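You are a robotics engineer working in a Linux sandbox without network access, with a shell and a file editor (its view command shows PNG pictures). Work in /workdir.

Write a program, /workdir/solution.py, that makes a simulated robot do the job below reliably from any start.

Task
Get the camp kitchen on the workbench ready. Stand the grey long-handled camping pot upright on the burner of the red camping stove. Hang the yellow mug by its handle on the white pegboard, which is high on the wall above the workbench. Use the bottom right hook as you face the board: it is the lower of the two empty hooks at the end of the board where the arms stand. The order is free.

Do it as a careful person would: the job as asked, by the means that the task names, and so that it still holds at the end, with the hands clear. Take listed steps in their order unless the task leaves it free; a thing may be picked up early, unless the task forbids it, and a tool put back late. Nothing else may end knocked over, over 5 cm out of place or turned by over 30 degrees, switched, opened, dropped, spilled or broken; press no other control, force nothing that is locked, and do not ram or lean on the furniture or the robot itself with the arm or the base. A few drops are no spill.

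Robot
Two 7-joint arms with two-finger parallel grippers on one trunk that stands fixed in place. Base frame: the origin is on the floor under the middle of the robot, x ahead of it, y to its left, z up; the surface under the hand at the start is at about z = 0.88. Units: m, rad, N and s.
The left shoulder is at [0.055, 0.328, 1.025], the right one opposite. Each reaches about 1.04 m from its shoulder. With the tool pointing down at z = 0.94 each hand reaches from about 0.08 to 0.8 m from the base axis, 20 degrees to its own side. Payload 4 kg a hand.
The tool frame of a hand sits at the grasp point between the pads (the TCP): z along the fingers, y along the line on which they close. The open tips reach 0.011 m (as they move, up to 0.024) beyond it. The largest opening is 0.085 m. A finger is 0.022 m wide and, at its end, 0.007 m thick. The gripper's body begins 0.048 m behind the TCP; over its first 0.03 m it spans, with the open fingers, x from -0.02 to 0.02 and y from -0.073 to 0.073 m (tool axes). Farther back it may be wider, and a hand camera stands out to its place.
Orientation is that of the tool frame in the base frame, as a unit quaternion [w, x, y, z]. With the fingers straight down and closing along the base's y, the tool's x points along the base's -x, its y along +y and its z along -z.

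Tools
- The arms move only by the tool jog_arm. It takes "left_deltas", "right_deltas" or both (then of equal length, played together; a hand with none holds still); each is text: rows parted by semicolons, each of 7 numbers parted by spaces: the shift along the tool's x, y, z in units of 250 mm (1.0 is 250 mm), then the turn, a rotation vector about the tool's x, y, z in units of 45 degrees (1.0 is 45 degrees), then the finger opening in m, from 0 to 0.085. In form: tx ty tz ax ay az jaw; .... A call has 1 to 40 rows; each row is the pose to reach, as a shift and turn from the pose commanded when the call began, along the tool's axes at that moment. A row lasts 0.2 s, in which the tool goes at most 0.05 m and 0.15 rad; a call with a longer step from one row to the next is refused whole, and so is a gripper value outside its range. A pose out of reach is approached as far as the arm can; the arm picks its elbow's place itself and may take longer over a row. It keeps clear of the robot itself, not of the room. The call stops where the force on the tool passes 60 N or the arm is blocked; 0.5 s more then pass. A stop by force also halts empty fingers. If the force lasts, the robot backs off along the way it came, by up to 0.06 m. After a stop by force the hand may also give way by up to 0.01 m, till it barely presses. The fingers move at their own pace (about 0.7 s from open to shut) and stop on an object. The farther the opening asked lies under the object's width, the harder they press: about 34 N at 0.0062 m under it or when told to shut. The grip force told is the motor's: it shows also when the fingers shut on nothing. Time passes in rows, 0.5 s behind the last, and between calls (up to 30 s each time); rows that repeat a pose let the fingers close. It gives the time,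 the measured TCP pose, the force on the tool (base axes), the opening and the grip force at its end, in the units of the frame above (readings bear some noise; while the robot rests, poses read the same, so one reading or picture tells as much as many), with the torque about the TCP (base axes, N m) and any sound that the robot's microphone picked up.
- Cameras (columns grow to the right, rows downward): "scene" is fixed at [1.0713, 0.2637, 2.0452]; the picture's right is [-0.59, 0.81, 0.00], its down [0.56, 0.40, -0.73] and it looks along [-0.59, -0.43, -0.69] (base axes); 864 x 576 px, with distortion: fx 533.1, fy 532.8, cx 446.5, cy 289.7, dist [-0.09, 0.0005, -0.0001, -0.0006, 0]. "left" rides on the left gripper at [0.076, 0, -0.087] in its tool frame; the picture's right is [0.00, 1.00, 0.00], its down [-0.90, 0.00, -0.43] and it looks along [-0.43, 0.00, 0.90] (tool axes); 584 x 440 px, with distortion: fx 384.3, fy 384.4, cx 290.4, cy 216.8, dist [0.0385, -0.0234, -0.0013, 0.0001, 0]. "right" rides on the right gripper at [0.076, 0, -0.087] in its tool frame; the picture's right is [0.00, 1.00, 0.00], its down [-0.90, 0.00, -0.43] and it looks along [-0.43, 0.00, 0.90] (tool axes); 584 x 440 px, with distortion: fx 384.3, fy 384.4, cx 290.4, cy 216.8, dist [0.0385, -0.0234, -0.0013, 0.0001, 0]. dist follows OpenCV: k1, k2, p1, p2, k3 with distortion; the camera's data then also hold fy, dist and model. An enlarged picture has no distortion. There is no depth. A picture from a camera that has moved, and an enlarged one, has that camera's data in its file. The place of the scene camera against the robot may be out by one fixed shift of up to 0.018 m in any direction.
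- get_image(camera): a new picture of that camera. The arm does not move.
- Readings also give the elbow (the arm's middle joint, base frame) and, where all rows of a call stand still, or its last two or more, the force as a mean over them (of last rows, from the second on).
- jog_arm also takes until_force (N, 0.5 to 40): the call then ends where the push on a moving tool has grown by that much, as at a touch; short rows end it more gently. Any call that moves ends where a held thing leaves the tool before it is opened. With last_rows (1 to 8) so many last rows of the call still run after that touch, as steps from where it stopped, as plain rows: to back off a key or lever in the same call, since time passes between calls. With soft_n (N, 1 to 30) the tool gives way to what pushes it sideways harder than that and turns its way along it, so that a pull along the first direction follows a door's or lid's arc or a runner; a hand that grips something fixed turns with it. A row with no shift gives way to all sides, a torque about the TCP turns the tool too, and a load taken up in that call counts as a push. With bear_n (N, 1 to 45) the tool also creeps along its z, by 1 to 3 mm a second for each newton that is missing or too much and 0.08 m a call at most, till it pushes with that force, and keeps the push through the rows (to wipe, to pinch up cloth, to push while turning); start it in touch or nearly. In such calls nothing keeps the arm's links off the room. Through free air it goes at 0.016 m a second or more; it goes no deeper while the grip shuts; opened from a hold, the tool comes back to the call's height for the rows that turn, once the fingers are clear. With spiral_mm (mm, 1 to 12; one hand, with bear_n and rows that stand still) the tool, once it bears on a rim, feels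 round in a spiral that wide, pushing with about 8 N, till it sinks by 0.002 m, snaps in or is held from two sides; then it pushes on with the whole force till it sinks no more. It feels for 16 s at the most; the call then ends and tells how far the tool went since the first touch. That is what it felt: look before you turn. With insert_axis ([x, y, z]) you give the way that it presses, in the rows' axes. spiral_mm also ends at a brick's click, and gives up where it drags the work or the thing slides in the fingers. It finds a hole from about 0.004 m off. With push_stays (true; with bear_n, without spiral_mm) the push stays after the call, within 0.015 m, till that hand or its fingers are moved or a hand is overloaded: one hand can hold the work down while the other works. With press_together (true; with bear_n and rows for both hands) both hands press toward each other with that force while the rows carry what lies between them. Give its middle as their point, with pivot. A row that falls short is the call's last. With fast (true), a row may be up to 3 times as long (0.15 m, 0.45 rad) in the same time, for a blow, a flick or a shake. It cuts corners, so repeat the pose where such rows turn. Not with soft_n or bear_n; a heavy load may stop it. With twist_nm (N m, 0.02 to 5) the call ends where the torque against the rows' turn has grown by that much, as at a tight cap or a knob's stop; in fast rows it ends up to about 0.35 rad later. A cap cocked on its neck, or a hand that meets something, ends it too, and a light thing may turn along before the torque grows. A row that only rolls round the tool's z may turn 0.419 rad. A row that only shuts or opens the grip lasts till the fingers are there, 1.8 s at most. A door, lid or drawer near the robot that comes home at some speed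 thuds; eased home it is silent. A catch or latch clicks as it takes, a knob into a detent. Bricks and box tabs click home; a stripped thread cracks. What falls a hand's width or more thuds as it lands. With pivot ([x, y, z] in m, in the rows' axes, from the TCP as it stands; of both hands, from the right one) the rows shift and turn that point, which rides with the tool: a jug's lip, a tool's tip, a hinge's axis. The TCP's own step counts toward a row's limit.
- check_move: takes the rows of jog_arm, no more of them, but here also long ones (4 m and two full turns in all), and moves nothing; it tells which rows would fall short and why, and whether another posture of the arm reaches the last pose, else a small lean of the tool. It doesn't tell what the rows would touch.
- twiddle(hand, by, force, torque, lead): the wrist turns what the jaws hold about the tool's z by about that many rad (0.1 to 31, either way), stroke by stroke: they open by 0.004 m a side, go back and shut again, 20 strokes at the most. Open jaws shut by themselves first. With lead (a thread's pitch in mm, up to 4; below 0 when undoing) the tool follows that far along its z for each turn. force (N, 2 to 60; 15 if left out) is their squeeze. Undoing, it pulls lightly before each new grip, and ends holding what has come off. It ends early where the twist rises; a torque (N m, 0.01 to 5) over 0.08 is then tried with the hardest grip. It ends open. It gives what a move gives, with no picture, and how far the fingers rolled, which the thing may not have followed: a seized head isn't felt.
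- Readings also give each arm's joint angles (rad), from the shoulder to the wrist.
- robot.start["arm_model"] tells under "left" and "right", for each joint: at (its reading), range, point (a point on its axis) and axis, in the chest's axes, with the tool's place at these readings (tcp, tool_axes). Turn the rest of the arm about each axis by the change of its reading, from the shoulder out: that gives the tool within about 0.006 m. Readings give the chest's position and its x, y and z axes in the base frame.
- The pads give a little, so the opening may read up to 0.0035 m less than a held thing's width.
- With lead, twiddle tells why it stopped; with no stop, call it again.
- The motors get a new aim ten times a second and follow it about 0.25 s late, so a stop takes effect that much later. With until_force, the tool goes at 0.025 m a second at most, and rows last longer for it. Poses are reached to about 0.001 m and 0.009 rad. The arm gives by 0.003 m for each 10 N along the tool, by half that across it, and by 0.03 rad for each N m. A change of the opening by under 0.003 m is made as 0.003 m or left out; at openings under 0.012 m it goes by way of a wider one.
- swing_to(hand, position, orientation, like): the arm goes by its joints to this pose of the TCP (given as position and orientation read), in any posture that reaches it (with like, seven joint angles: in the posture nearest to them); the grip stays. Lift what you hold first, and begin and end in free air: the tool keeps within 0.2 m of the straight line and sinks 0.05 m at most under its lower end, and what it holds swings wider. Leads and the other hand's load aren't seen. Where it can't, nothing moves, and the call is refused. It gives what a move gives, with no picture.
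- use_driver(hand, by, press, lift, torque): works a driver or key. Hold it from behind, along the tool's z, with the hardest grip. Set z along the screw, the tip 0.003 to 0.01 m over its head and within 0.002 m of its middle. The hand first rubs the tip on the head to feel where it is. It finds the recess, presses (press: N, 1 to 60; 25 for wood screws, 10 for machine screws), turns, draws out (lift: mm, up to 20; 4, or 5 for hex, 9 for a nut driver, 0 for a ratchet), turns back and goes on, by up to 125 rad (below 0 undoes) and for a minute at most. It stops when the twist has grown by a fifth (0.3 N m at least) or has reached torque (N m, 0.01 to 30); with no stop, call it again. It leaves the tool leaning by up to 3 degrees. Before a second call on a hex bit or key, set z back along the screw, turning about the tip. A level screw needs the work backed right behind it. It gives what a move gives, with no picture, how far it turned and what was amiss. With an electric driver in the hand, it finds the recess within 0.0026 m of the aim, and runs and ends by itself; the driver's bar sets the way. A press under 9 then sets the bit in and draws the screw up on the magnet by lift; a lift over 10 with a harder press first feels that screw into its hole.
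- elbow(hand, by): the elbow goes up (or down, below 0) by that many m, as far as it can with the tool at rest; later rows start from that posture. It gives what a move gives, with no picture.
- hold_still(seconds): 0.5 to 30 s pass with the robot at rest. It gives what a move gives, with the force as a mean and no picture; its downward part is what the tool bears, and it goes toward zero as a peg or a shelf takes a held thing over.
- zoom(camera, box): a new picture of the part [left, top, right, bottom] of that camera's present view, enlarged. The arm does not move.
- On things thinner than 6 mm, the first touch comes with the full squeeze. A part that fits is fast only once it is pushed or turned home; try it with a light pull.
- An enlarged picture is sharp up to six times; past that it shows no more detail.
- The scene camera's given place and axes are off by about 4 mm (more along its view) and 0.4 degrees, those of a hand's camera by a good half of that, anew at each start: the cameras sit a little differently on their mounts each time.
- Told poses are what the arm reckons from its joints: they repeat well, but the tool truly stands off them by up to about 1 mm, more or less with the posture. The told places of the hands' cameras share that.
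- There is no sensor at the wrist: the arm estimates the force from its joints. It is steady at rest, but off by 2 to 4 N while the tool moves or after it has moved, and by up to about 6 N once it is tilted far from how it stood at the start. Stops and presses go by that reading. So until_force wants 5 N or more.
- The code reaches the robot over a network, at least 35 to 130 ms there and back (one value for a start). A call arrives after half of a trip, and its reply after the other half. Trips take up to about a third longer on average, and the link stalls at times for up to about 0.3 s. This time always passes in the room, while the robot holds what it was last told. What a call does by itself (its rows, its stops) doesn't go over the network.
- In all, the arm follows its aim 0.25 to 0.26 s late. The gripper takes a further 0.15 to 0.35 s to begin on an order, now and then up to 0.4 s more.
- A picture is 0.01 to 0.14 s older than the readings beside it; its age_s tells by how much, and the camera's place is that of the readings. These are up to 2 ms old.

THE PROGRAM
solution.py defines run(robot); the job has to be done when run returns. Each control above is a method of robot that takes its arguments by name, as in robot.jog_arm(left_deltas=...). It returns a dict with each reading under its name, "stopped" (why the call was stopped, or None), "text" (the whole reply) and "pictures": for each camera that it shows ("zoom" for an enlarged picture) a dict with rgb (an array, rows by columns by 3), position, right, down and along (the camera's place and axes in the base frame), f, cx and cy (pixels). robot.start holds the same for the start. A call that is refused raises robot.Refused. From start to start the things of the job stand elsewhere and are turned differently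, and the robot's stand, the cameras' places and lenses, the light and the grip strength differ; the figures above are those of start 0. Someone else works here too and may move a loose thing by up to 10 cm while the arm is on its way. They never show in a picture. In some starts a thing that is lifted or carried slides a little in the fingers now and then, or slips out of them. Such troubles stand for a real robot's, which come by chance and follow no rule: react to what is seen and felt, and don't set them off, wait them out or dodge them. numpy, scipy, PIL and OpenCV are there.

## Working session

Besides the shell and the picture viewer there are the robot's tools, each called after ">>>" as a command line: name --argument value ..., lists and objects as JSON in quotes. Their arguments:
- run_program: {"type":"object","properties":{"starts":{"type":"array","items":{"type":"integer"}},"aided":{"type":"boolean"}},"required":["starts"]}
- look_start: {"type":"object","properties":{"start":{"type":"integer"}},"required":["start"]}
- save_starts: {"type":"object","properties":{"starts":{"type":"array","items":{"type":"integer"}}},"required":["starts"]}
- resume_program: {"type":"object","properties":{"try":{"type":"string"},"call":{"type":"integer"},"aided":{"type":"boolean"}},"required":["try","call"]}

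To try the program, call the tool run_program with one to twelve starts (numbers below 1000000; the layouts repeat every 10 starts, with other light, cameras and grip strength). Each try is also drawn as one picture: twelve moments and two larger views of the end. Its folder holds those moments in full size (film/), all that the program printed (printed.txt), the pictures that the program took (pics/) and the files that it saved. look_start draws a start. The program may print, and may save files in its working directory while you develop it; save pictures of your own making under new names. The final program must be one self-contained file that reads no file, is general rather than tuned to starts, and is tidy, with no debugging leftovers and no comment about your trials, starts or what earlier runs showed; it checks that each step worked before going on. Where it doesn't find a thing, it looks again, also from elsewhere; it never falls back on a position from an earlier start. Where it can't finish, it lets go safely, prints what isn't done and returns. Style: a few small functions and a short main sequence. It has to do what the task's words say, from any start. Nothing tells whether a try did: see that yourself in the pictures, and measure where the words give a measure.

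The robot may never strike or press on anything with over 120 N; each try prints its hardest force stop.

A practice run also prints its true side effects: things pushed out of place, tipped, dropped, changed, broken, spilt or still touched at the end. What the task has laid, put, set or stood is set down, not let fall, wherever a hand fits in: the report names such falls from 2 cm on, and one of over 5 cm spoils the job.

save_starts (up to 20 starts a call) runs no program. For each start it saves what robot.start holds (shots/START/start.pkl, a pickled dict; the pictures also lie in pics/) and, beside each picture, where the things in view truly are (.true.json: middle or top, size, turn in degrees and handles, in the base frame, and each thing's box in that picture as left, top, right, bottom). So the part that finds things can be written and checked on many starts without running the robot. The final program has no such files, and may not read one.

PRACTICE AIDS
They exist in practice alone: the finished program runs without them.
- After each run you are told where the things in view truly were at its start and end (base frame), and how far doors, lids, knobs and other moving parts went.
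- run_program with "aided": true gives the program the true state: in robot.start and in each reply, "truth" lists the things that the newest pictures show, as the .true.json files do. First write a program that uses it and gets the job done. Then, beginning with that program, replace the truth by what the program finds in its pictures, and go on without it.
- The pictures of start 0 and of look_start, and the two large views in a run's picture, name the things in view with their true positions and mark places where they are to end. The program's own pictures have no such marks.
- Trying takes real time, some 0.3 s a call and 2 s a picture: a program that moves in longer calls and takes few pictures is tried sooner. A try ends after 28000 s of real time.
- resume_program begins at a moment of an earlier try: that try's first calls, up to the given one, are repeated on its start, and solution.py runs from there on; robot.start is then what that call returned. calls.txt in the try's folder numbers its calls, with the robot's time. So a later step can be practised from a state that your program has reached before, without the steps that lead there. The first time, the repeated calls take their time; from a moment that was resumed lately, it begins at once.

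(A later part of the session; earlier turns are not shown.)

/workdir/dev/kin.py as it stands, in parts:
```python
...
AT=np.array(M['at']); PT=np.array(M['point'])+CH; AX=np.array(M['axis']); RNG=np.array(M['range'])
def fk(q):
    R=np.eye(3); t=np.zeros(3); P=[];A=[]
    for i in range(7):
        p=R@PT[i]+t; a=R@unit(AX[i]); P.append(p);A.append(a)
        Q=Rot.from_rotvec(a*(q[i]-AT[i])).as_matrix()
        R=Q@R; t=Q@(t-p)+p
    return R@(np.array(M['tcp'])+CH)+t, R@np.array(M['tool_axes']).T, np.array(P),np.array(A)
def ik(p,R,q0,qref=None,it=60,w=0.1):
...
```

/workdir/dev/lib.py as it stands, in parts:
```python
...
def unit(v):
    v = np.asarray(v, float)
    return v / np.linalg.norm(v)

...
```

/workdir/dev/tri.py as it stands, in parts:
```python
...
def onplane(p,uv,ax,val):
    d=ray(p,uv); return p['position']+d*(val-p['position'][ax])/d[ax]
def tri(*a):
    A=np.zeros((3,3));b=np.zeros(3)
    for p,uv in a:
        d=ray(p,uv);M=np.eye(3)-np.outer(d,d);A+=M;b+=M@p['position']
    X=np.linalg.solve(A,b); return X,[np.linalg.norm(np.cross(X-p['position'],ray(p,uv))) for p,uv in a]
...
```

View /workdir/dev/a.png

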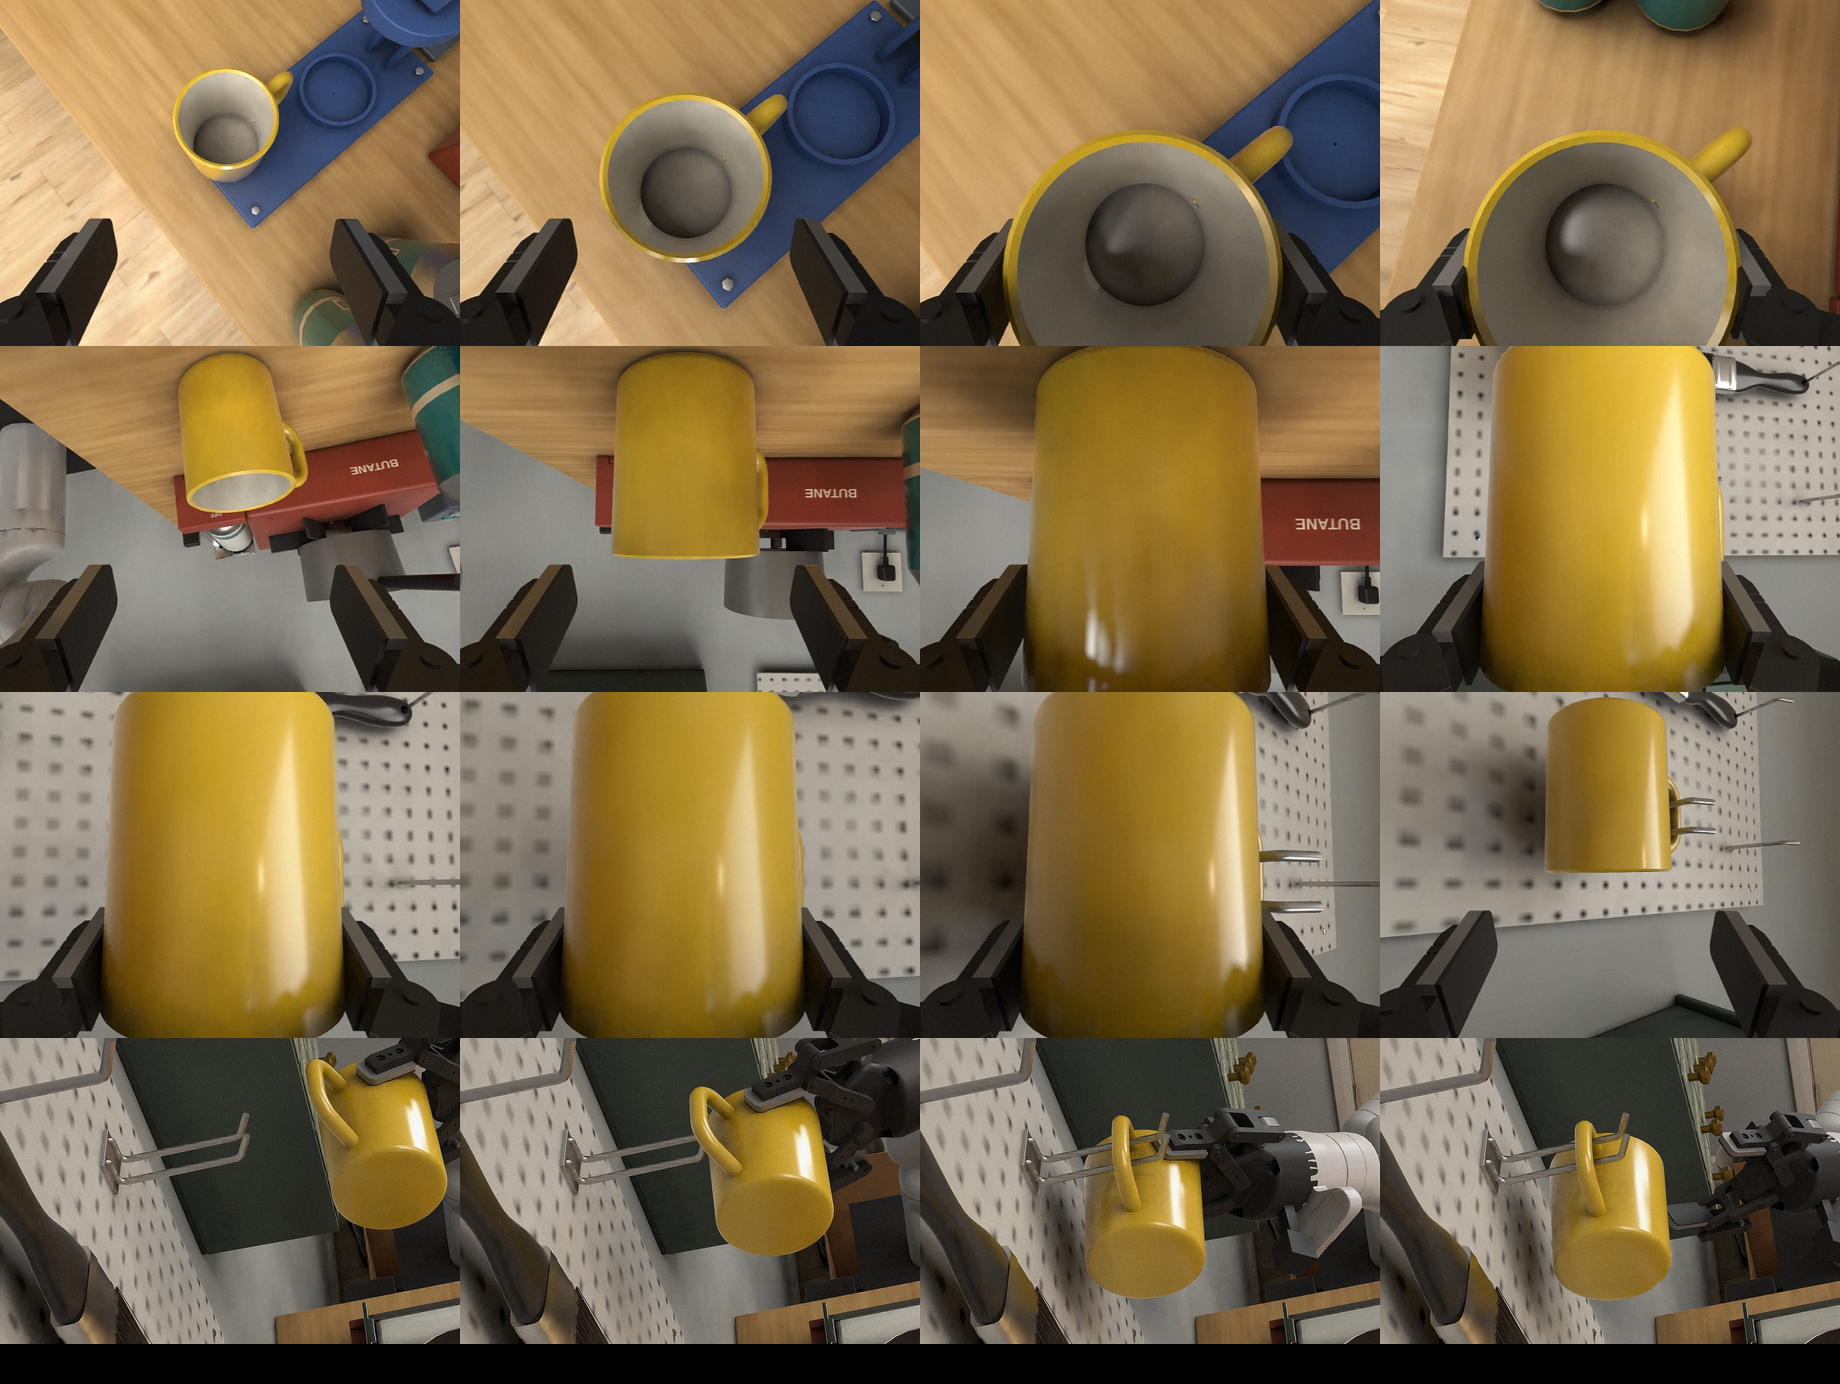

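```bash
cd /workdir; cat > dev/k3.py <<'EOF'
exec(open('/workdir/dev/kin.py').read())
import re,sys
def swivel(q):
    x,Q,P,A=fk(q); s=P[1]; w=P[5]; u=unit(w-s); up=unit(np.array([0,0,1])-u*u[2]); e=P[3]-s
    return np.degrees(np.arctan2(e@np.cross(up,u),e@up))
def track(q,q1,mode):
    p0,R0=fk(q)[:2]; p1,R1=fk(q1)[:2]; r=Rot.from_matrix(R0.T@R1).as_rotvec()
    n=int(max(2,np.linalg.norm(p1-p0)/0.02,np.linalg.norm(r)/0.06))
    for k in range(1,n+1):
        q,e=ik(p0+(p1-p0)*k/n,R0@Rot.from_rotvec(r*k/n).as_matrix(),q)
    return q
def manip(q):
    x,Q,P,A=fk(q); J=np.vstack([np.cross(A,x-P).T,0.3*A.T]); return np.sqrt(np.linalg.det(J@J.T)),np.linalg.svd(J)[2][-1]
for f in sys.argv[1:]:
    qs=[AT]+[np.array(eval(m)) for m in re.findall(r' q (\[[^\]]*\])',open(f).read())]
    for a,b in zip(qs,qs[1:]):
        if np.abs(a-b).max()<0.05: continue
        c=track(a,b,0); m,nv=manip(b)
        if swivel(b+0.01*nv)<swivel(b): nv=-nv
        print(b,'swivel was %6.1f now %6.1f minnorm %6.1f | dmanip %7.3f  to-start %6.2f'%(swivel(a),swivel(b),swivel(c),(manip(b+0.01*nv)[0]-m)/0.01/m,nv@(AT-b)),nv)
EOF
python3 dev/k3.py runs/005_start10/printed.txt runs/003_start0/printed.txt
```

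```text
[-1.831 -0.178 -1.78   1.393 -0.175  1.707 -1.543] swivel was   38.2 now   18.8 minnorm   18.0 | dmanip  -0.396  to-start   0.06 [ 0.367 -0.264  0.765 -0.005 -0.292  0.074  0.346]
[-2.138 -0.274 -2.131  1.251 -0.234  1.74  -0.4  ] swivel was   18.8 now   22.6 minnorm   22.9 | dmanip  -0.308  to-start   0.18 [ 0.436 -0.184  0.787 -0.012 -0.277  0.078  0.273]
[-1.913 -0.41  -2.206  1.529 -0.34   1.372 -0.614] swivel was   22.6 now   25.0 minnorm   25.0 | dmanip  -0.130  to-start   0.04 [ 0.409 -0.214  0.735 -0.013 -0.348  0.132  0.329]
[-1.943 -0.492 -2.244  1.7   -0.421  1.155 -0.534] swivel was   25.0 now   26.1 minnorm   26.0 | dmanip  -0.038  to-start  -0.07 [ 0.393 -0.223  0.69  -0.012 -0.392  0.172  0.369]
[-1.913 -0.372 -2.19   1.386 -0.311  1.532 -0.649] swivel was   26.5 now   24.9 minnorm   24.9 | dmanip  -0.179  to-start   0.10 [ 0.409 -0.203  0.759 -0.013 -0.329  0.115  0.305]
[-2.648 -0.38  -2.265  1.346 -0.281  1.545  0.696] swivel was   24.9 now   23.9 minnorm   23.8 | dmanip  -0.173  to-start   0.10 [ 0.42  -0.184  0.765 -0.014 -0.326  0.102  0.295]
[-2.62  -0.379 -2.248  1.422 -0.284  1.452  0.709] swivel was   23.9 now   23.6 minnorm   23.1 | dmanip  -0.165  to-start   0.04 [ 0.424 -0.191  0.754 -0.014 -0.334  0.105  0.304]
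[-2.677 -0.379 -2.241  1.145 -0.293  1.74   0.695] swivel was   24.6 now   26.3 minnorm   26.2 | dmanip  -0.171  to-start   0.10 [ 0.387 -0.177  0.785 -0.014 -0.336  0.1    0.281]
[-1.855 -0.569 -1.892  1.148 -0.07   1.377 -0.902] swivel was   26.3 now   44.4 minnorm   43.9 | dmanip   0.097  to-start  -0.13 [ 0.181 -0.261  0.681 -0.006 -0.543  0.042  0.373]
[-2.361 -0.995 -2.112  0.41  -0.323  1.599 -1.005] swivel was   44.4 now   54.9 minnorm   54.7 | dmanip   0.011  to-start   0.34 [ 0.081 -0.099  0.72  -0.011 -0.663  0.068  0.145]
[-2.381 -1.054 -2.143  0.611 -0.328  1.349 -0.974] swivel was   54.9 now   52.1 minnorm   53.2 | dmanip   0.020  to-start   0.23 [ 0.113 -0.138  0.69  -0.011 -0.663  0.089  0.212]
[-2.421 -1.115 -2.147  0.653 -0.367  1.243 -0.953] swivel was   52.1 now   52.4 minnorm   51.6 | dmanip   0.021  to-start   0.17 [ 0.115 -0.145  0.671 -0.01  -0.674  0.101  0.226]
[-2.435 -1.103 -2.14   0.606 -0.368  1.292 -0.948] swivel was   52.5 now   52.9 minnorm   52.6 | dmanip   0.020  to-start   0.20 [ 0.108 -0.137  0.681 -0.01  -0.673  0.097  0.209]
[-2.423 -0.937 -2.117  0.49  -0.319  1.531 -0.902] swivel was   52.9 now   53.1 minnorm   53.3 | dmanip   0.018  to-start   0.30 [ 0.098 -0.116  0.717 -0.011 -0.654  0.075  0.171]
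[-1.18   0.295 -2.208  1.993  0.822  1.019 -1.159] swivel was   53.1 now  -20.8 minnorm  -23.0 | dmanip  -0.002  to-start   0.06 [-0.706 -0.229 -0.341  0.006 -0.333 -0.301  0.363]
[-1.288 -0.113 -1.894  2.321  0.59   0.272 -0.991] swivel was  -20.8 now    9.4 minnorm    9.7 | dmanip   0.239  to-start  -0.36 [ 0.41  -0.124  0.506 -0.005 -0.531 -0.083  0.521]
[-1.368 -0.154 -1.946  2.344  0.539  0.211 -0.948] swivel was    9.4 now   11.8 minnorm   11.8 | dmanip   0.512  to-start  -0.42 [ 0.301 -0.105  0.386 -0.004 -0.614 -0.066  0.607]
[-1.096  0.286 -2.183  2.279  0.995  0.862 -1.501] swivel was   11.8 now  -18.7 minnorm  -21.9 | dmanip  -0.020  to-start   0.12 [-0.713 -0.229 -0.382  0.007 -0.251 -0.344  0.335]
[-0.955  0.318 -2.007  2.101  0.805  0.986 -1.073] swivel was  -18.7 now  -23.9 minnorm  -24.4 | dmanip  -0.460  to-start   0.20 [-0.599 -0.334 -0.178  0.003 -0.387 -0.364  0.464]
[1.314 0.942 0.908 0.894 0.016 2.053 0.869] swivel was  -23.9 now   42.2 minnorm   22.4 | dmanip  -0.003  to-start  -3.82 [ 0.212  0.188  0.769  0.015 -0.422 -0.001  0.387]
[1.342 1.031 0.831 1.103 0.15  1.892 1.009] swivel was   42.2 now   39.4 minnorm   40.5 | dmanip   0.012  to-start  -4.00 [ 0.253  0.209  0.737  0.015 -0.408 -0.056  0.424]
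[1.361 0.991 0.845 1.375 0.159 1.656 0.979] swivel was   39.4 now   38.6 minnorm   38.3 | dmanip   0.005  to-start  -4.20 [ 0.288  0.243  0.695  0.014 -0.4   -0.068  0.458]
[1.354 0.991 1.532 0.899 0.061 2.051 1.681] swivel was   38.2 now   73.8 minnorm   59.0 | dmanip   0.087  to-start  -4.17 [ 0.032  0.281  0.724  0.003 -0.463 -0.01   0.426]
[1.396 1.119 2.136 1.541 0.075 0.689 0.737] swivel was   73.8 now   99.1 minnorm   99.4 | dmanip   0.123  to-start  -2.46 [-0.149  0.234  0.302 -0.003 -0.716 -0.012  0.565]
[1.079 0.791 2.016 1.147 0.094 0.689 0.888] swivel was   99.1 now   84.7 minnorm   84.7 | dmanip   0.211  to-start  -2.37 [-0.127  0.213  0.351 -0.003 -0.764 -0.015  0.482]
[1.052 0.77  2.002 1.192 0.101 0.618 0.89 ] swivel was   84.7 now   81.7 minnorm   81.9 | dmanip   0.218  to-start  -2.34 [-0.12   0.205  0.317 -0.002 -0.766 -0.017  0.505]
[1.033 0.761 1.991 1.246 0.105 0.55  0.887] swivel was   81.7 now   79.3 minnorm   79.4 | dmanip   0.218  to-start  -2.32 [-0.112  0.195  0.283 -0.002 -0.767 -0.018  0.53 ]
[1.021 0.77  1.988 1.316 0.106 0.475 0.871] swivel was   79.3 now   77.9 minnorm   78.0 | dmanip   0.205  to-start  -2.30 [-0.101  0.18   0.243 -0.002 -0.765 -0.017  0.56 ]
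[ 0.705  1.154  2.154  1.712  0.031 -0.321  0.752] swivel was   77.9 now   98.8 minnorm   98.7 | dmanip   0.077  to-start   1.74 [-0.102  0.157  0.178 -0.003  0.582  0.004 -0.771]
[ 0.771  1.196  2.171  1.815  0.028 -0.353  0.75 ] swivel was   98.6 now  100.2 minnorm  100.1 | dmanip   0.078  to-start   1.72 [-0.112  0.169  0.182 -0.003  0.581  0.006 -0.767]
[ 0.916  1.288  2.218  1.99   0.028 -0.365  0.757] swivel was  100.2 now  104.7 minnorm  104.7 | dmanip   0.063  to-start   1.72 [-0.117  0.167  0.171 -0.003  0.602  0.007 -0.752]
[-1.841 -0.173 -1.801  1.395 -0.168  1.705 -1.557] swivel was   38.2 now   18.2 minnorm   18.1 | dmanip  -0.471  to-start   0.10 [ 0.39  -0.252  0.77  -0.005 -0.28   0.069  0.331]
[-2.129 -0.274 -2.119  1.253 -0.234  1.738 -0.398] swivel was   18.2 now   22.8 minnorm   22.4 | dmanip  -0.308  to-start   0.16 [ 0.432 -0.187  0.786 -0.012 -0.28   0.079  0.275]
[-1.649 -0.187 -2.206  1.257  0.649  1.412  0.056] swivel was   22.8 now   16.5 minnorm   16.8 | dmanip  -0.416  to-start   0.36 [ 0.515 -0.134  0.776 -0.013 -0.267 -0.116  0.172]
[-1.571 -0.302 -2.042  1.169  1.236  1.354  0.257] swivel was   16.5 now   26.8 minnorm   25.9 | dmanip  -0.190  to-start   0.67 [ 0.362 -0.202  0.763 -0.01  -0.398 -0.274  0.113]
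[-1.864 -0.382 -2.14   0.668  1.026  1.4    0.66 ] swivel was   26.8 now   36.9 minnorm   37.3 | dmanip  -0.006  to-start   0.91 [ 0.241 -0.133  0.764 -0.012 -0.544 -0.17   0.123]
[-1.817 -0.485 -2.114  0.929  1.045  1.309  0.354] swivel was   36.9 now   36.9 minnorm   36.6 | dmanip  -0.011  to-start   0.72 [ 0.251 -0.183  0.738 -0.011 -0.525 -0.237  0.162]
[-1.799 -0.127 -1.97   1.155  1.241  1.077  0.419] swivel was   36.9 now   15.4 minnorm   15.1 | dmanip  -0.700  to-start   0.60 [ 0.494 -0.147  0.776 -0.009 -0.301 -0.183  0.083]
[-1.538  0.079 -1.944  1.847  2.119  1.278 -0.211] swivel was   15.4 now   -4.6 minnorm   -4.3 | dmanip   1.404  to-start   0.27 [-0.768 -0.115 -0.595  0.007 -0.048 -0.175 -0.102]
[-1.627  0.25  -2.25   1.789  2.072  1.319  0.03 ] swivel was   -4.6 now  -17.8 minnorm  -22.5 | dmanip   0.277  to-start   0.67 [-0.781 -0.197 -0.418  0.008 -0.151 -0.351 -0.176]
[-2.548 -0.367 -2.21   0.267  0.398  1.501  0.979] swivel was  -17.8 now   45.3 minnorm   47.3 | dmanip   0.030  to-start   0.88 [ 0.132 -0.057  0.754 -0.013 -0.634 -0.021  0.095]
[-1.653 -0.182 -2.218  1.265  0.665  1.408  0.04 ] swivel was   45.3 now   16.0 minnorm   17.7 | dmanip  -0.426  to-start   0.38 [ 0.523 -0.13   0.775 -0.013 -0.259 -0.115  0.166]
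[-1.963 -0.368 -2.211  1.176 -0.293  1.731 -0.679] swivel was   16.0 now   26.3 minnorm   26.0 | dmanip  -0.183  to-start   0.18 [ 0.39  -0.184  0.784 -0.013 -0.33   0.101  0.285]
[-1.925 -0.403 -2.239  1.529 -0.319  1.363 -0.637] swivel was   26.3 now   24.0 minnorm   24.5 | dmanip  -0.138  to-start   0.10 [ 0.421 -0.203  0.738 -0.013 -0.343  0.122  0.324]
[-1.95  -0.483 -2.271  1.698 -0.4    1.148 -0.559] swivel was   24.0 now   25.1 minnorm   24.9 | dmanip  -0.047  to-start  -0.02 [ 0.403 -0.213  0.694 -0.013 -0.389  0.161  0.365]
[-1.936 -0.374 -2.225  1.367 -0.297  1.545 -0.665] swivel was   25.0 now   24.4 minnorm   24.7 | dmanip  -0.180  to-start   0.16 [ 0.416 -0.194  0.763 -0.013 -0.325  0.108  0.3  ]
[-2.658 -0.382 -2.276  1.353 -0.286  1.539  0.703] swivel was   24.4 now   23.6 minnorm   23.1 | dmanip  -0.171  to-start   0.11 [ 0.423 -0.182  0.765 -0.014 -0.325  0.103  0.294]
[-2.663 -0.379 -2.3    1.428 -0.283  1.454  0.707] swivel was   23.6 now   22.4 minnorm   23.1 | dmanip  -0.169  to-start   0.14 [ 0.438 -0.179  0.757 -0.014 -0.323  0.102  0.297]
[-2.704 -0.367 -2.288  1.147 -0.281  1.735  0.681] swivel was   22.6 now   24.6 minnorm   24.5 | dmanip  -0.180  to-start   0.21 [ 0.405 -0.165  0.788 -0.015 -0.325  0.094  0.272]
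[-2.1   -0.18  -2.236  1.422 -0.061  1.096 -0.164] swivel was   24.6 now   14.5 minnorm   14.7 | dmanip  -0.376  to-start   0.37 [ 0.535 -0.127  0.75  -0.013 -0.292  0.022  0.221]
[-2.377 -0.661 -2.372  0.956 -0.353  1.15  -0.171] swivel was   14.5 now   32.0 minnorm   32.1 | dmanip   0.027  to-start   0.19 [ 0.255 -0.147  0.698 -0.014 -0.577  0.114  0.283]
[-2.429 -0.771 -2.389  0.979 -0.438  1.03  -0.127] swivel was   32.0 now   33.2 minnorm   32.0 | dmanip   0.038  to-start   0.08 [ 0.234 -0.147  0.664 -0.013 -0.612  0.139  0.297]
[-2.499 -0.901 -2.442  0.937 -0.482  0.935 -0.112] swivel was   33.2 now   33.3 minnorm   33.7 | dmanip   0.034  to-start   0.05 [ 0.211 -0.133  0.637 -0.013 -0.649  0.146  0.299]
[-2.471 -0.728 -2.405  0.771 -0.386  1.248 -0.18 ] swivel was   33.8 now   33.6 minnorm   34.8 | dmanip   0.025  to-start   0.30 [ 0.214 -0.124  0.712 -0.015 -0.603  0.111  0.236]
[-2.435 -0.012 -2.464  1.754 -0.524  1.478  1.787] swivel was   33.6 now    3.0 minnorm    2.7 | dmanip  -0.497  to-start   1.13 [ 0.702 -0.026  0.711 -0.016 -0.022  0.008  0.011]
[-2.512 -0.192 -2.452  2.084 -0.7    1.154  2.171] swivel was    3.0 now   10.0 minnorm   10.2 | dmanip  -0.301  to-start   0.52 [ 0.617 -0.103  0.741 -0.017 -0.132  0.135  0.154]
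[-2.513 -0.119 -2.361  1.97  -0.599  1.323  2.117] swivel was   10.6 now    8.1 minnorm    7.7 | dmanip  -0.487  to-start   0.66 [ 0.645 -0.086  0.74  -0.015 -0.094  0.084  0.112]
[-1.972 -0.164 -2.536  1.681  0.07   1.396  1.166] swivel was    8.1 now    9.2 minnorm    8.1 | dmanip  -0.319  to-start   0.42 [ 0.616 -0.08   0.754 -0.018 -0.14  -0.002  0.162]
[-1.73  -0.632 -2.539  1.426  0.265  1.681  0.89 ] swivel was    9.2 now   22.3 minnorm   20.3 | dmanip  -0.048  to-start  -0.31 [ 0.406 -0.161  0.754 -0.017 -0.306 -0.079  0.374]
[-1.759 -0.625 -2.52   1.672  0.283  1.424  0.866] swivel was   22.3 now   21.8 minnorm   21.7 | dmanip  -0.061  to-start  -0.42 [ 0.429 -0.173  0.719 -0.016 -0.323 -0.091  0.395]
[-1.749 -0.595 -2.503  1.649  0.291  1.473  0.892] swivel was   21.7 now   21.8 minnorm   21.4 | dmanip  -0.072  to-start  -0.40 [ 0.434 -0.174  0.729 -0.017 -0.307 -0.092  0.384]
```

```bash
cd /workdir; df -h . | tail -1; du -sh runs/*; python3 - <<'EOF'
exec(open('dev/tri.py').read().split('L=lambda')[0])
def und(i):
    p=pickle.load(open(f'shots/{i}/start.pkl','rb'))['pictures']['scene']; return p
def U(p,uv):
    K=np.array([[p['f'],0,p['cx']],[0,p['fy'],p['cy']],[0,0,1]])
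    x=cv2.undistortPoints(np.array([[uv]],float),K,p['dist'])[0,0]
    return p,(x[0]*p['f']+p['cx'],x[1]*p['f']+p['cy'])
a,b,c,d=und(0),und(8),und(9),und(10)
print('mast foot',tri(U(a,(594,358)),U(b,(1388-864,839-576)),U(d,(1350-864,274))))
print('mast top',tri(U(a,(649,165)),U(b,(1417-864,640-576)),U(d,(1364-864,70))))
print('lever top',tri(U(a,(293,261)),U(c,(287,212)),U(d,(1318-864,297))))
print('cab bottom front corner',tri(U(a,(344,251)),U(c,(387,246)),U(b,(1176-864,865-576))))
print('cab top front corner',tri(U(a,(296,78)),U(c,(368,86)),U(b,(1131-864,688-576))))
print('bench corner',onplane(*U(a,(555,392)),2,0.88),onplane(*U(c,(541,443)),2,0.88))
print('rack top',tri(U(a,(327,391)),U(c,(290,326)),U(b,(1310-864,1010-576))))
print('shelf corner',tri(U(a,(226,284)),U(c,(268,231)),U(b,(1122-864,978-576))))
EOF
head -c 1500 runs/005_start10/calls.txt | tail -5; ls -la --time-style=full-iso runs/005_start10/ | head -8; ls -la --time-style=full-iso runs/005_start10/solution.py dev/e4.py runs/005_start10/printed.txt
```

```text
/dev/vda        252G  1.6G   80G   2% /
25M	runs/002_start8
49M	runs/003_start0
20M	runs/004_start0
58M	runs/005_start10
mast foot (array([-0.0507,  0.0142,  0.7493]), [np.float64(0.006671742203146043), np.float64(0.023096265099043965), np.float64(0.019997003246281297)])
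mast top (array([-0.0557,  0.0102,  1.4453]), [np.float64(0.013419238482409744), np.float64(0.01587903103959589), np.float64(0.024357521152294302)])
lever top (array([ 0.7026, -0.3049,  1.5083]), [np.float64(0.004088338146027188), np.float64(0.005647038940796864), np.float64(0.0044762919384219585)])
cab bottom front corner (array([ 0.4385, -0.5086,  1.25  ]), [np.float64(0.014001049528143943), np.float64(0.0060469207824917276), np.float64(0.012362755240544318)])
cab top front corner (array([ 0.4706, -0.4915,  1.6801]), [np.float64(0.007238984738664281), np.float64(0.007608407948600989), np.float64(0.005567569329180308)])
bench corner [0.2276 0.0089 0.88  ] [ 0.2377 -0.0023  0.88  ]
rack top (array([ 0.7539, -0.2434,  1.274 ]), [np.float64(0.013695492260399827), np.float64(0.007579352988093678), np.float64(0.009791214988041653)])
shelf corner (array([ 0.7328, -0.5281,  1.3575]), [np.float64(0.017650699730432047), np.float64(0.00799526286459373), np.float64(0.013316942210271675)])
77 92.7 s jog_arm
78 93.8 s hold_still
79 93.9 s get_image
80 95.2 s jog_arm
81 total 32108
drwxr-xr-x 4 agent agent    4096 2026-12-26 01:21:39.817754417 +0000 .
drwxr-xr-x 6 agent agent    4096 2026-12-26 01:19:21.389749357 +0000 ..
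-rw-r--r-- 1 agent agent    1761 1970-01-01 00:00:00.000000000 +0000 calls.txt
drwxr-xr-x 2 agent agent    4096 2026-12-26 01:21:39.805754416 +0000 film
-rw-r--r-- 1 agent agent 1436126 1970-01-01 00:00:00.000000000 +0000 film.png
-rw-r--r-- 1 agent agent  771508 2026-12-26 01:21:22.416379518 +0000 hung.pkl
-rw-r--r-- 1 agent agent  334823 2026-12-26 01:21:22.421753781 +0000 hung.png
-rw-r--r-- 1 agent agent  3225 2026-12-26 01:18:59.369749964 +0000 dev/e4.py
-rw-r--r-- 1 agent agent 11529 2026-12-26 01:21:27.097753952 +0000 runs/005_start10/printed.txt
-rw-r--r-- 1 agent agent  7446 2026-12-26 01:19:21.399160091 +0000 runs/005_start10/solution.py
```

```bash
cd /workdir; ls; ls dev runs shots; cat dev/lib.py; cat dev/e4.py
```

```text
dev
pics
runs
shots
solution.py
start0
dev:
a.png
b.png
e1.py
e2.py
e3.py
e4.py
grid.py
h1.py
h2.py
k1.py
k2.py
k3.py
kin.py
lib.py
m0.png
m1.png
m2.png
mont.py
tri.py
tri2.py

runs:
002_start8
003_start0
004_start0
005_start10

shots:
0
1
10
11
12
13
14
15
16
17
18
19
2
3
4
5
6
7
8
9
import pickle
import numpy as np
import cv2
from scipy.spatial.transform import Rotation as Rot

def unit(v):
    v = np.asarray(v, float)
    return v / np.linalg.norm(v)

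def frame(z, x):
    z = unit(z); x = unit(np.asarray(x, float) - np.dot(x, z) * z)
    return np.column_stack([x, np.cross(z, x), z])

CAM_AT = np.array([0.076, 0, -0.087])
CAM_R = frame([-0.43, 0, 0.90], [0, 1, 0])   # columns right, down, along in tool axes

def look_pose(eye, target, up):
    along = unit(np.asarray(target, float) - eye)
    right = unit(np.cross(along, up))
    R = frame(along, right) @ CAM_R.T
    return np.asarray(eye) - R @ CAM_AT, R

class Arm:
    def __init__(s, robot, side='right'):
        s.robot, s.side, s.last = robot, side, robot.start
        s.jaw = s.last[side + '_width']
        s.jaw = min(s.jaw, 0.085)
        s.n = 0
    def pose(s):
        w, x, y, z = s.last[s.side + '_orientation']
        return np.array(s.last[s.side + '_position']), Rot.from_quat([x, y, z, w]).as_matrix()
    def rows(s, p, R, step=0.04, turn=0.12, jaw=None):
        p0, R0 = s.pose()
        if jaw is not None: s.jaw = jaw
        d = R0.T @ (np.asarray(p) - p0); r = Rot.from_matrix(R0.T @ R).as_rotvec()
        n = int(max(1, np.ceil(np.linalg.norm(d) / step), np.ceil(np.linalg.norm(r) / turn)))
        return [' '.join('%.5f' % v for v in [*(d * k / n / 0.25), *(r * k / n / (np.pi / 4)), s.jaw]) for k in range(1, n + 1)]
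    def go(s, p, R=None, step=0.04, turn=0.12, jaw=None, **kw):
        if R is None: R = s.pose()[1]
        while True:
            rows = s.rows(p, R, step, turn, jaw)
            s.last = s.robot.jog_arm(**{s.side + '_deltas': ';'.join(rows[:40])}, **kw)
            if len(rows) <= 40 or s.last['stopped']: break
        q, Q = s.pose()
        print('go', np.round(p, 3), 'err', np.round(q - p, 4), 'ang %.3f' % Rot.from_matrix(Q.T @ R).magnitude(), 'stop', s.last['stopped'], 'elbow', s.last[s.side + '_elbow'], 'q', s.last[s.side + '_joint angles'], 'F', s.last[s.side + '_contact_force'], 'w', s.last[s.side + '_width'], 'pics', list(s.last.get('pictures', {})))
        return s.last
    def snap(s, name, cam=None, box=None):
        cam = cam or s.side
        r = s.robot.get_image(camera=cam) if box is None else s.robot.zoom(camera=cam, box=[int(b) for b in box])
        pic = r['pictures'][cam if box is None else 'zoom']
        pickle.dump(pic, open(name + '.pkl', 'wb'))
        cv2.imwrite(name + '.png', pic['rgb'][..., ::-1])
        return pic

def project(pic, P):
    Q = (np.asarray(P, float) - pic['position']) @ np.column_stack([pic['right'], pic['down'], pic['along']])
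    x, y = Q[..., 0] / Q[..., 2], Q[..., 1] / Q[..., 2]
    k1, k2, p1, p2, k3 = pic.get('dist', np.zeros(5))
    r2 = x * x + y * y
    g = 1 + r2 * (k1 + r2 * (k2 + r2 * k3))
    u = x * g + 2 * p1 * x * y + p2 * (r2 + 2 * x * x)
    v = y * g + p1 * (r2 + 2 * y * y) + 2 * p2 * x * y
    return np.stack([pic['f'] * u + pic['cx'], pic.get('fy', pic['f']) * v + pic['cy']], -1)

def Rz(a): return Rot.from_euler('z', a, degrees=True).as_matrix()
def Rx(a): return Rot.from_euler('x', a, degrees=True).as_matrix()
def Ry(a): return Rot.from_euler('y', a, degrees=True).as_matrix()
def down(az): return frame([0, 0, -1], Rz(az)[:, 0])
def mug_grasp(phi, depth=0.012):
    f = np.radians(phi)
    t = np.array([0, -np.sin(f), -np.cos(f)])
    return np.array([-0.037, 0, 0.095 - depth]), frame(t, [0, 1, 0])
def truth(r, name):
    for t in r.get('truth', []):
        if t['name'] == name: return t
def zoom_at(a, name, P, half):
    pic = a.snap(name)
    u, v = project(pic, P)
    return a.snap(name + '_z', box=[u - half, v - 0.75 * half, u + half, v + 0.75 * half])
def side(az, phi, cam):
    d = Rz(az)[:, 0]; f = np.radians(phi)
    return frame(np.sin(f) * d - np.cos(f) * np.array([0, 0, 1]), cam * d)
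def rep(a, tag):
    r = a.robot.hold_still(seconds=0.5)
    t = truth(a.robot.get_image(camera='scene'), 'mug')
    print('   ', tag, 'w', r['right_width'], 'grip', r['right_gripper_force'], 'F', r['right_contact_force'], 'T', r['right_ft_torque'], 'z', r['right_position'][2], {k: t[k] for k in ('centre', 'yaw', 'tilt', 'foot_top_z', 'handles')} if t else None)
    return t
def run(robot):
    a = Arm(robot)
    hook = np.array(truth(robot.start, 'bottom right pegboard hook')['top'])
    burner = np.array(truth(robot.start, 'butane table stove trivet')['top'])
    off = hook - [0.632, -0.571, 1.553]
    tip = hook + [0, 0.037, 0.0167]
    pot = np.array([0.374, -0.138, 0.88]) + off
    mug = np.array([0.78, -0.1195, 0.888]) + off
    a.go([0.38, -0.25, 1.17], down(270))
    a.go([0.42, -0.2, 1.17], down(340))
    R = down(-20); r = Rz(70)[:, 0]
    g = pot + r * 0.069 + [0, 0, 0.086 - 0.012]
    a.go(g + [0, 0, 0.08], R, jaw=0.035)
    a.go(g, step=0.02)
    a.go(g, jaw=0)
    a.go(g + [0, 0, 0.14], step=0.025)
    g2 = burner + Rz(110)[:, 0] * 0.069 + [0, 0, 0.086 - 0.012]
    a.go(g2 + [0, 0, 0.035], down(20), step=0.03)
    a.go(g2 + [0, 0, 0.010], step=0.01)
    a.go(g2 + [0, 0, -0.01], step=0.002, until_force=5)
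    a.go(a.pose()[0], jaw=0.035)
    a.go(g2 + [0, 0, 0.1])
    gp = np.array([0, 0, 0.075])
    R = side(-40, 35, 1); g = mug + gp
    a.go([0.55, -0.15, 1.18], R, jaw=0.085)
    a.go(g - 0.16 * R[:, 2], R); a.snap('mug_hi')
    a.go(g - 0.06 * R[:, 2], R); a.snap('mug_pre')
    a.go(g, step=0.01, until_force=6); a.snap('mug_at'); rep(a, 'at')
    a.go(g, jaw=0); rep(a, 'closed')
    a.go(g + [0, 0, 0.02], step=0.01); a.snap('mug_lift'); rep(a, 'lift')
    a.go(g + [-0.05, 0, 0.15], step=0.025)
    o = pot + [0.025, 0, 0]; g = o + gp
    a.go(g + [0, 0, 0.15], Rz(50) @ R, step=0.03)
    a.go(g + [0, 0, 0.01], step=0.025); a.snap('mug_over'); rep(a, 'over')
    a.go(g + [0, 0, -0.01], step=0.002, until_force=5)
    a.go(a.pose()[0], jaw=0.085)
    a.go(g - 0.08 * a.pose()[1][:, 2]); t = rep(a, 'put')
    Rm = Rz(t['yaw']); o = np.array(t['centre']) - Rm[:, 0] * 0.0195; o[2] = 0.88
    gR = side(-50, 60, -1); R = Rm @ gR; g = o + gp
    a.go(g + [0, 0.02, 0.13], down(50))
    a.go(g - 0.14 * R[:, 2] + [0, 0, 0.03], R); a.snap('mug2_hi')
    a.go(g - 0.07 * R[:, 2], R); a.snap('mug2_pre')
    a.go(g, step=0.01, until_force=6); a.snap('mug2_at'); rep(a, 'at')
    a.go(g, jaw=0); rep(a, 'closed')
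    a.go(g + [0, 0, 0.02], step=0.01); a.snap('mug2_lift'); rep(a, 'lift')
    a.go(g + [0.03, 0, 0.25])
    def at(y, z, gam):
        Rm = Rx(gam) @ frame([-1, 0, 0], [0, 0, 1])
        return tip + [0, y, z] + Rm @ (gp - [0.0718, 0, 0.050]), Rm @ gR
    p, R = at(0.05, 0.03, 30)
    a.go([0.55, -0.33 + off[1] / 2, 1.40], R); a.snap('way')
    a.go(p, R); a.snap('pre_hook'); rep(a, 'pre')
    u, v = project(robot.start['pictures']['scene'], hook + [0, 0.03, -0.03]); box = [u - 120, v - 80, u + 120, v + 80]
    a.snap('s_pre', 'scene', box)
    for k, w in enumerate([(0.02, 0.026, 30), (-0.003, 0.017, 30), (-0.022, -0.001, 30), (-0.032, -0.001, 0)]):
        a.go(*at(*w), step=0.005, turn=0.06, until_force=6); a.snap('thread%d' % k); a.snap('s_thread%d' % k, 'scene', box)
    rep(a, 'in')
    a.go(*at(-0.032, -0.02, 0), step=0.001, until_force=5); rep(a, 'down')
    a.go(a.pose()[0], jaw=0.085); rep(a, 'open')
    p, R = a.pose()
    a.go(p - 0.03 * R[:, 2], step=0.005); rep(a, 'out')
    a.go(p - 0.10 * R[:, 2], step=0.02); rep(a, 'out'); a.snap('hung'); a.snap('s_hung', 'scene', box)
    robot.hold_still(seconds=5); rep(a, 'later')
```

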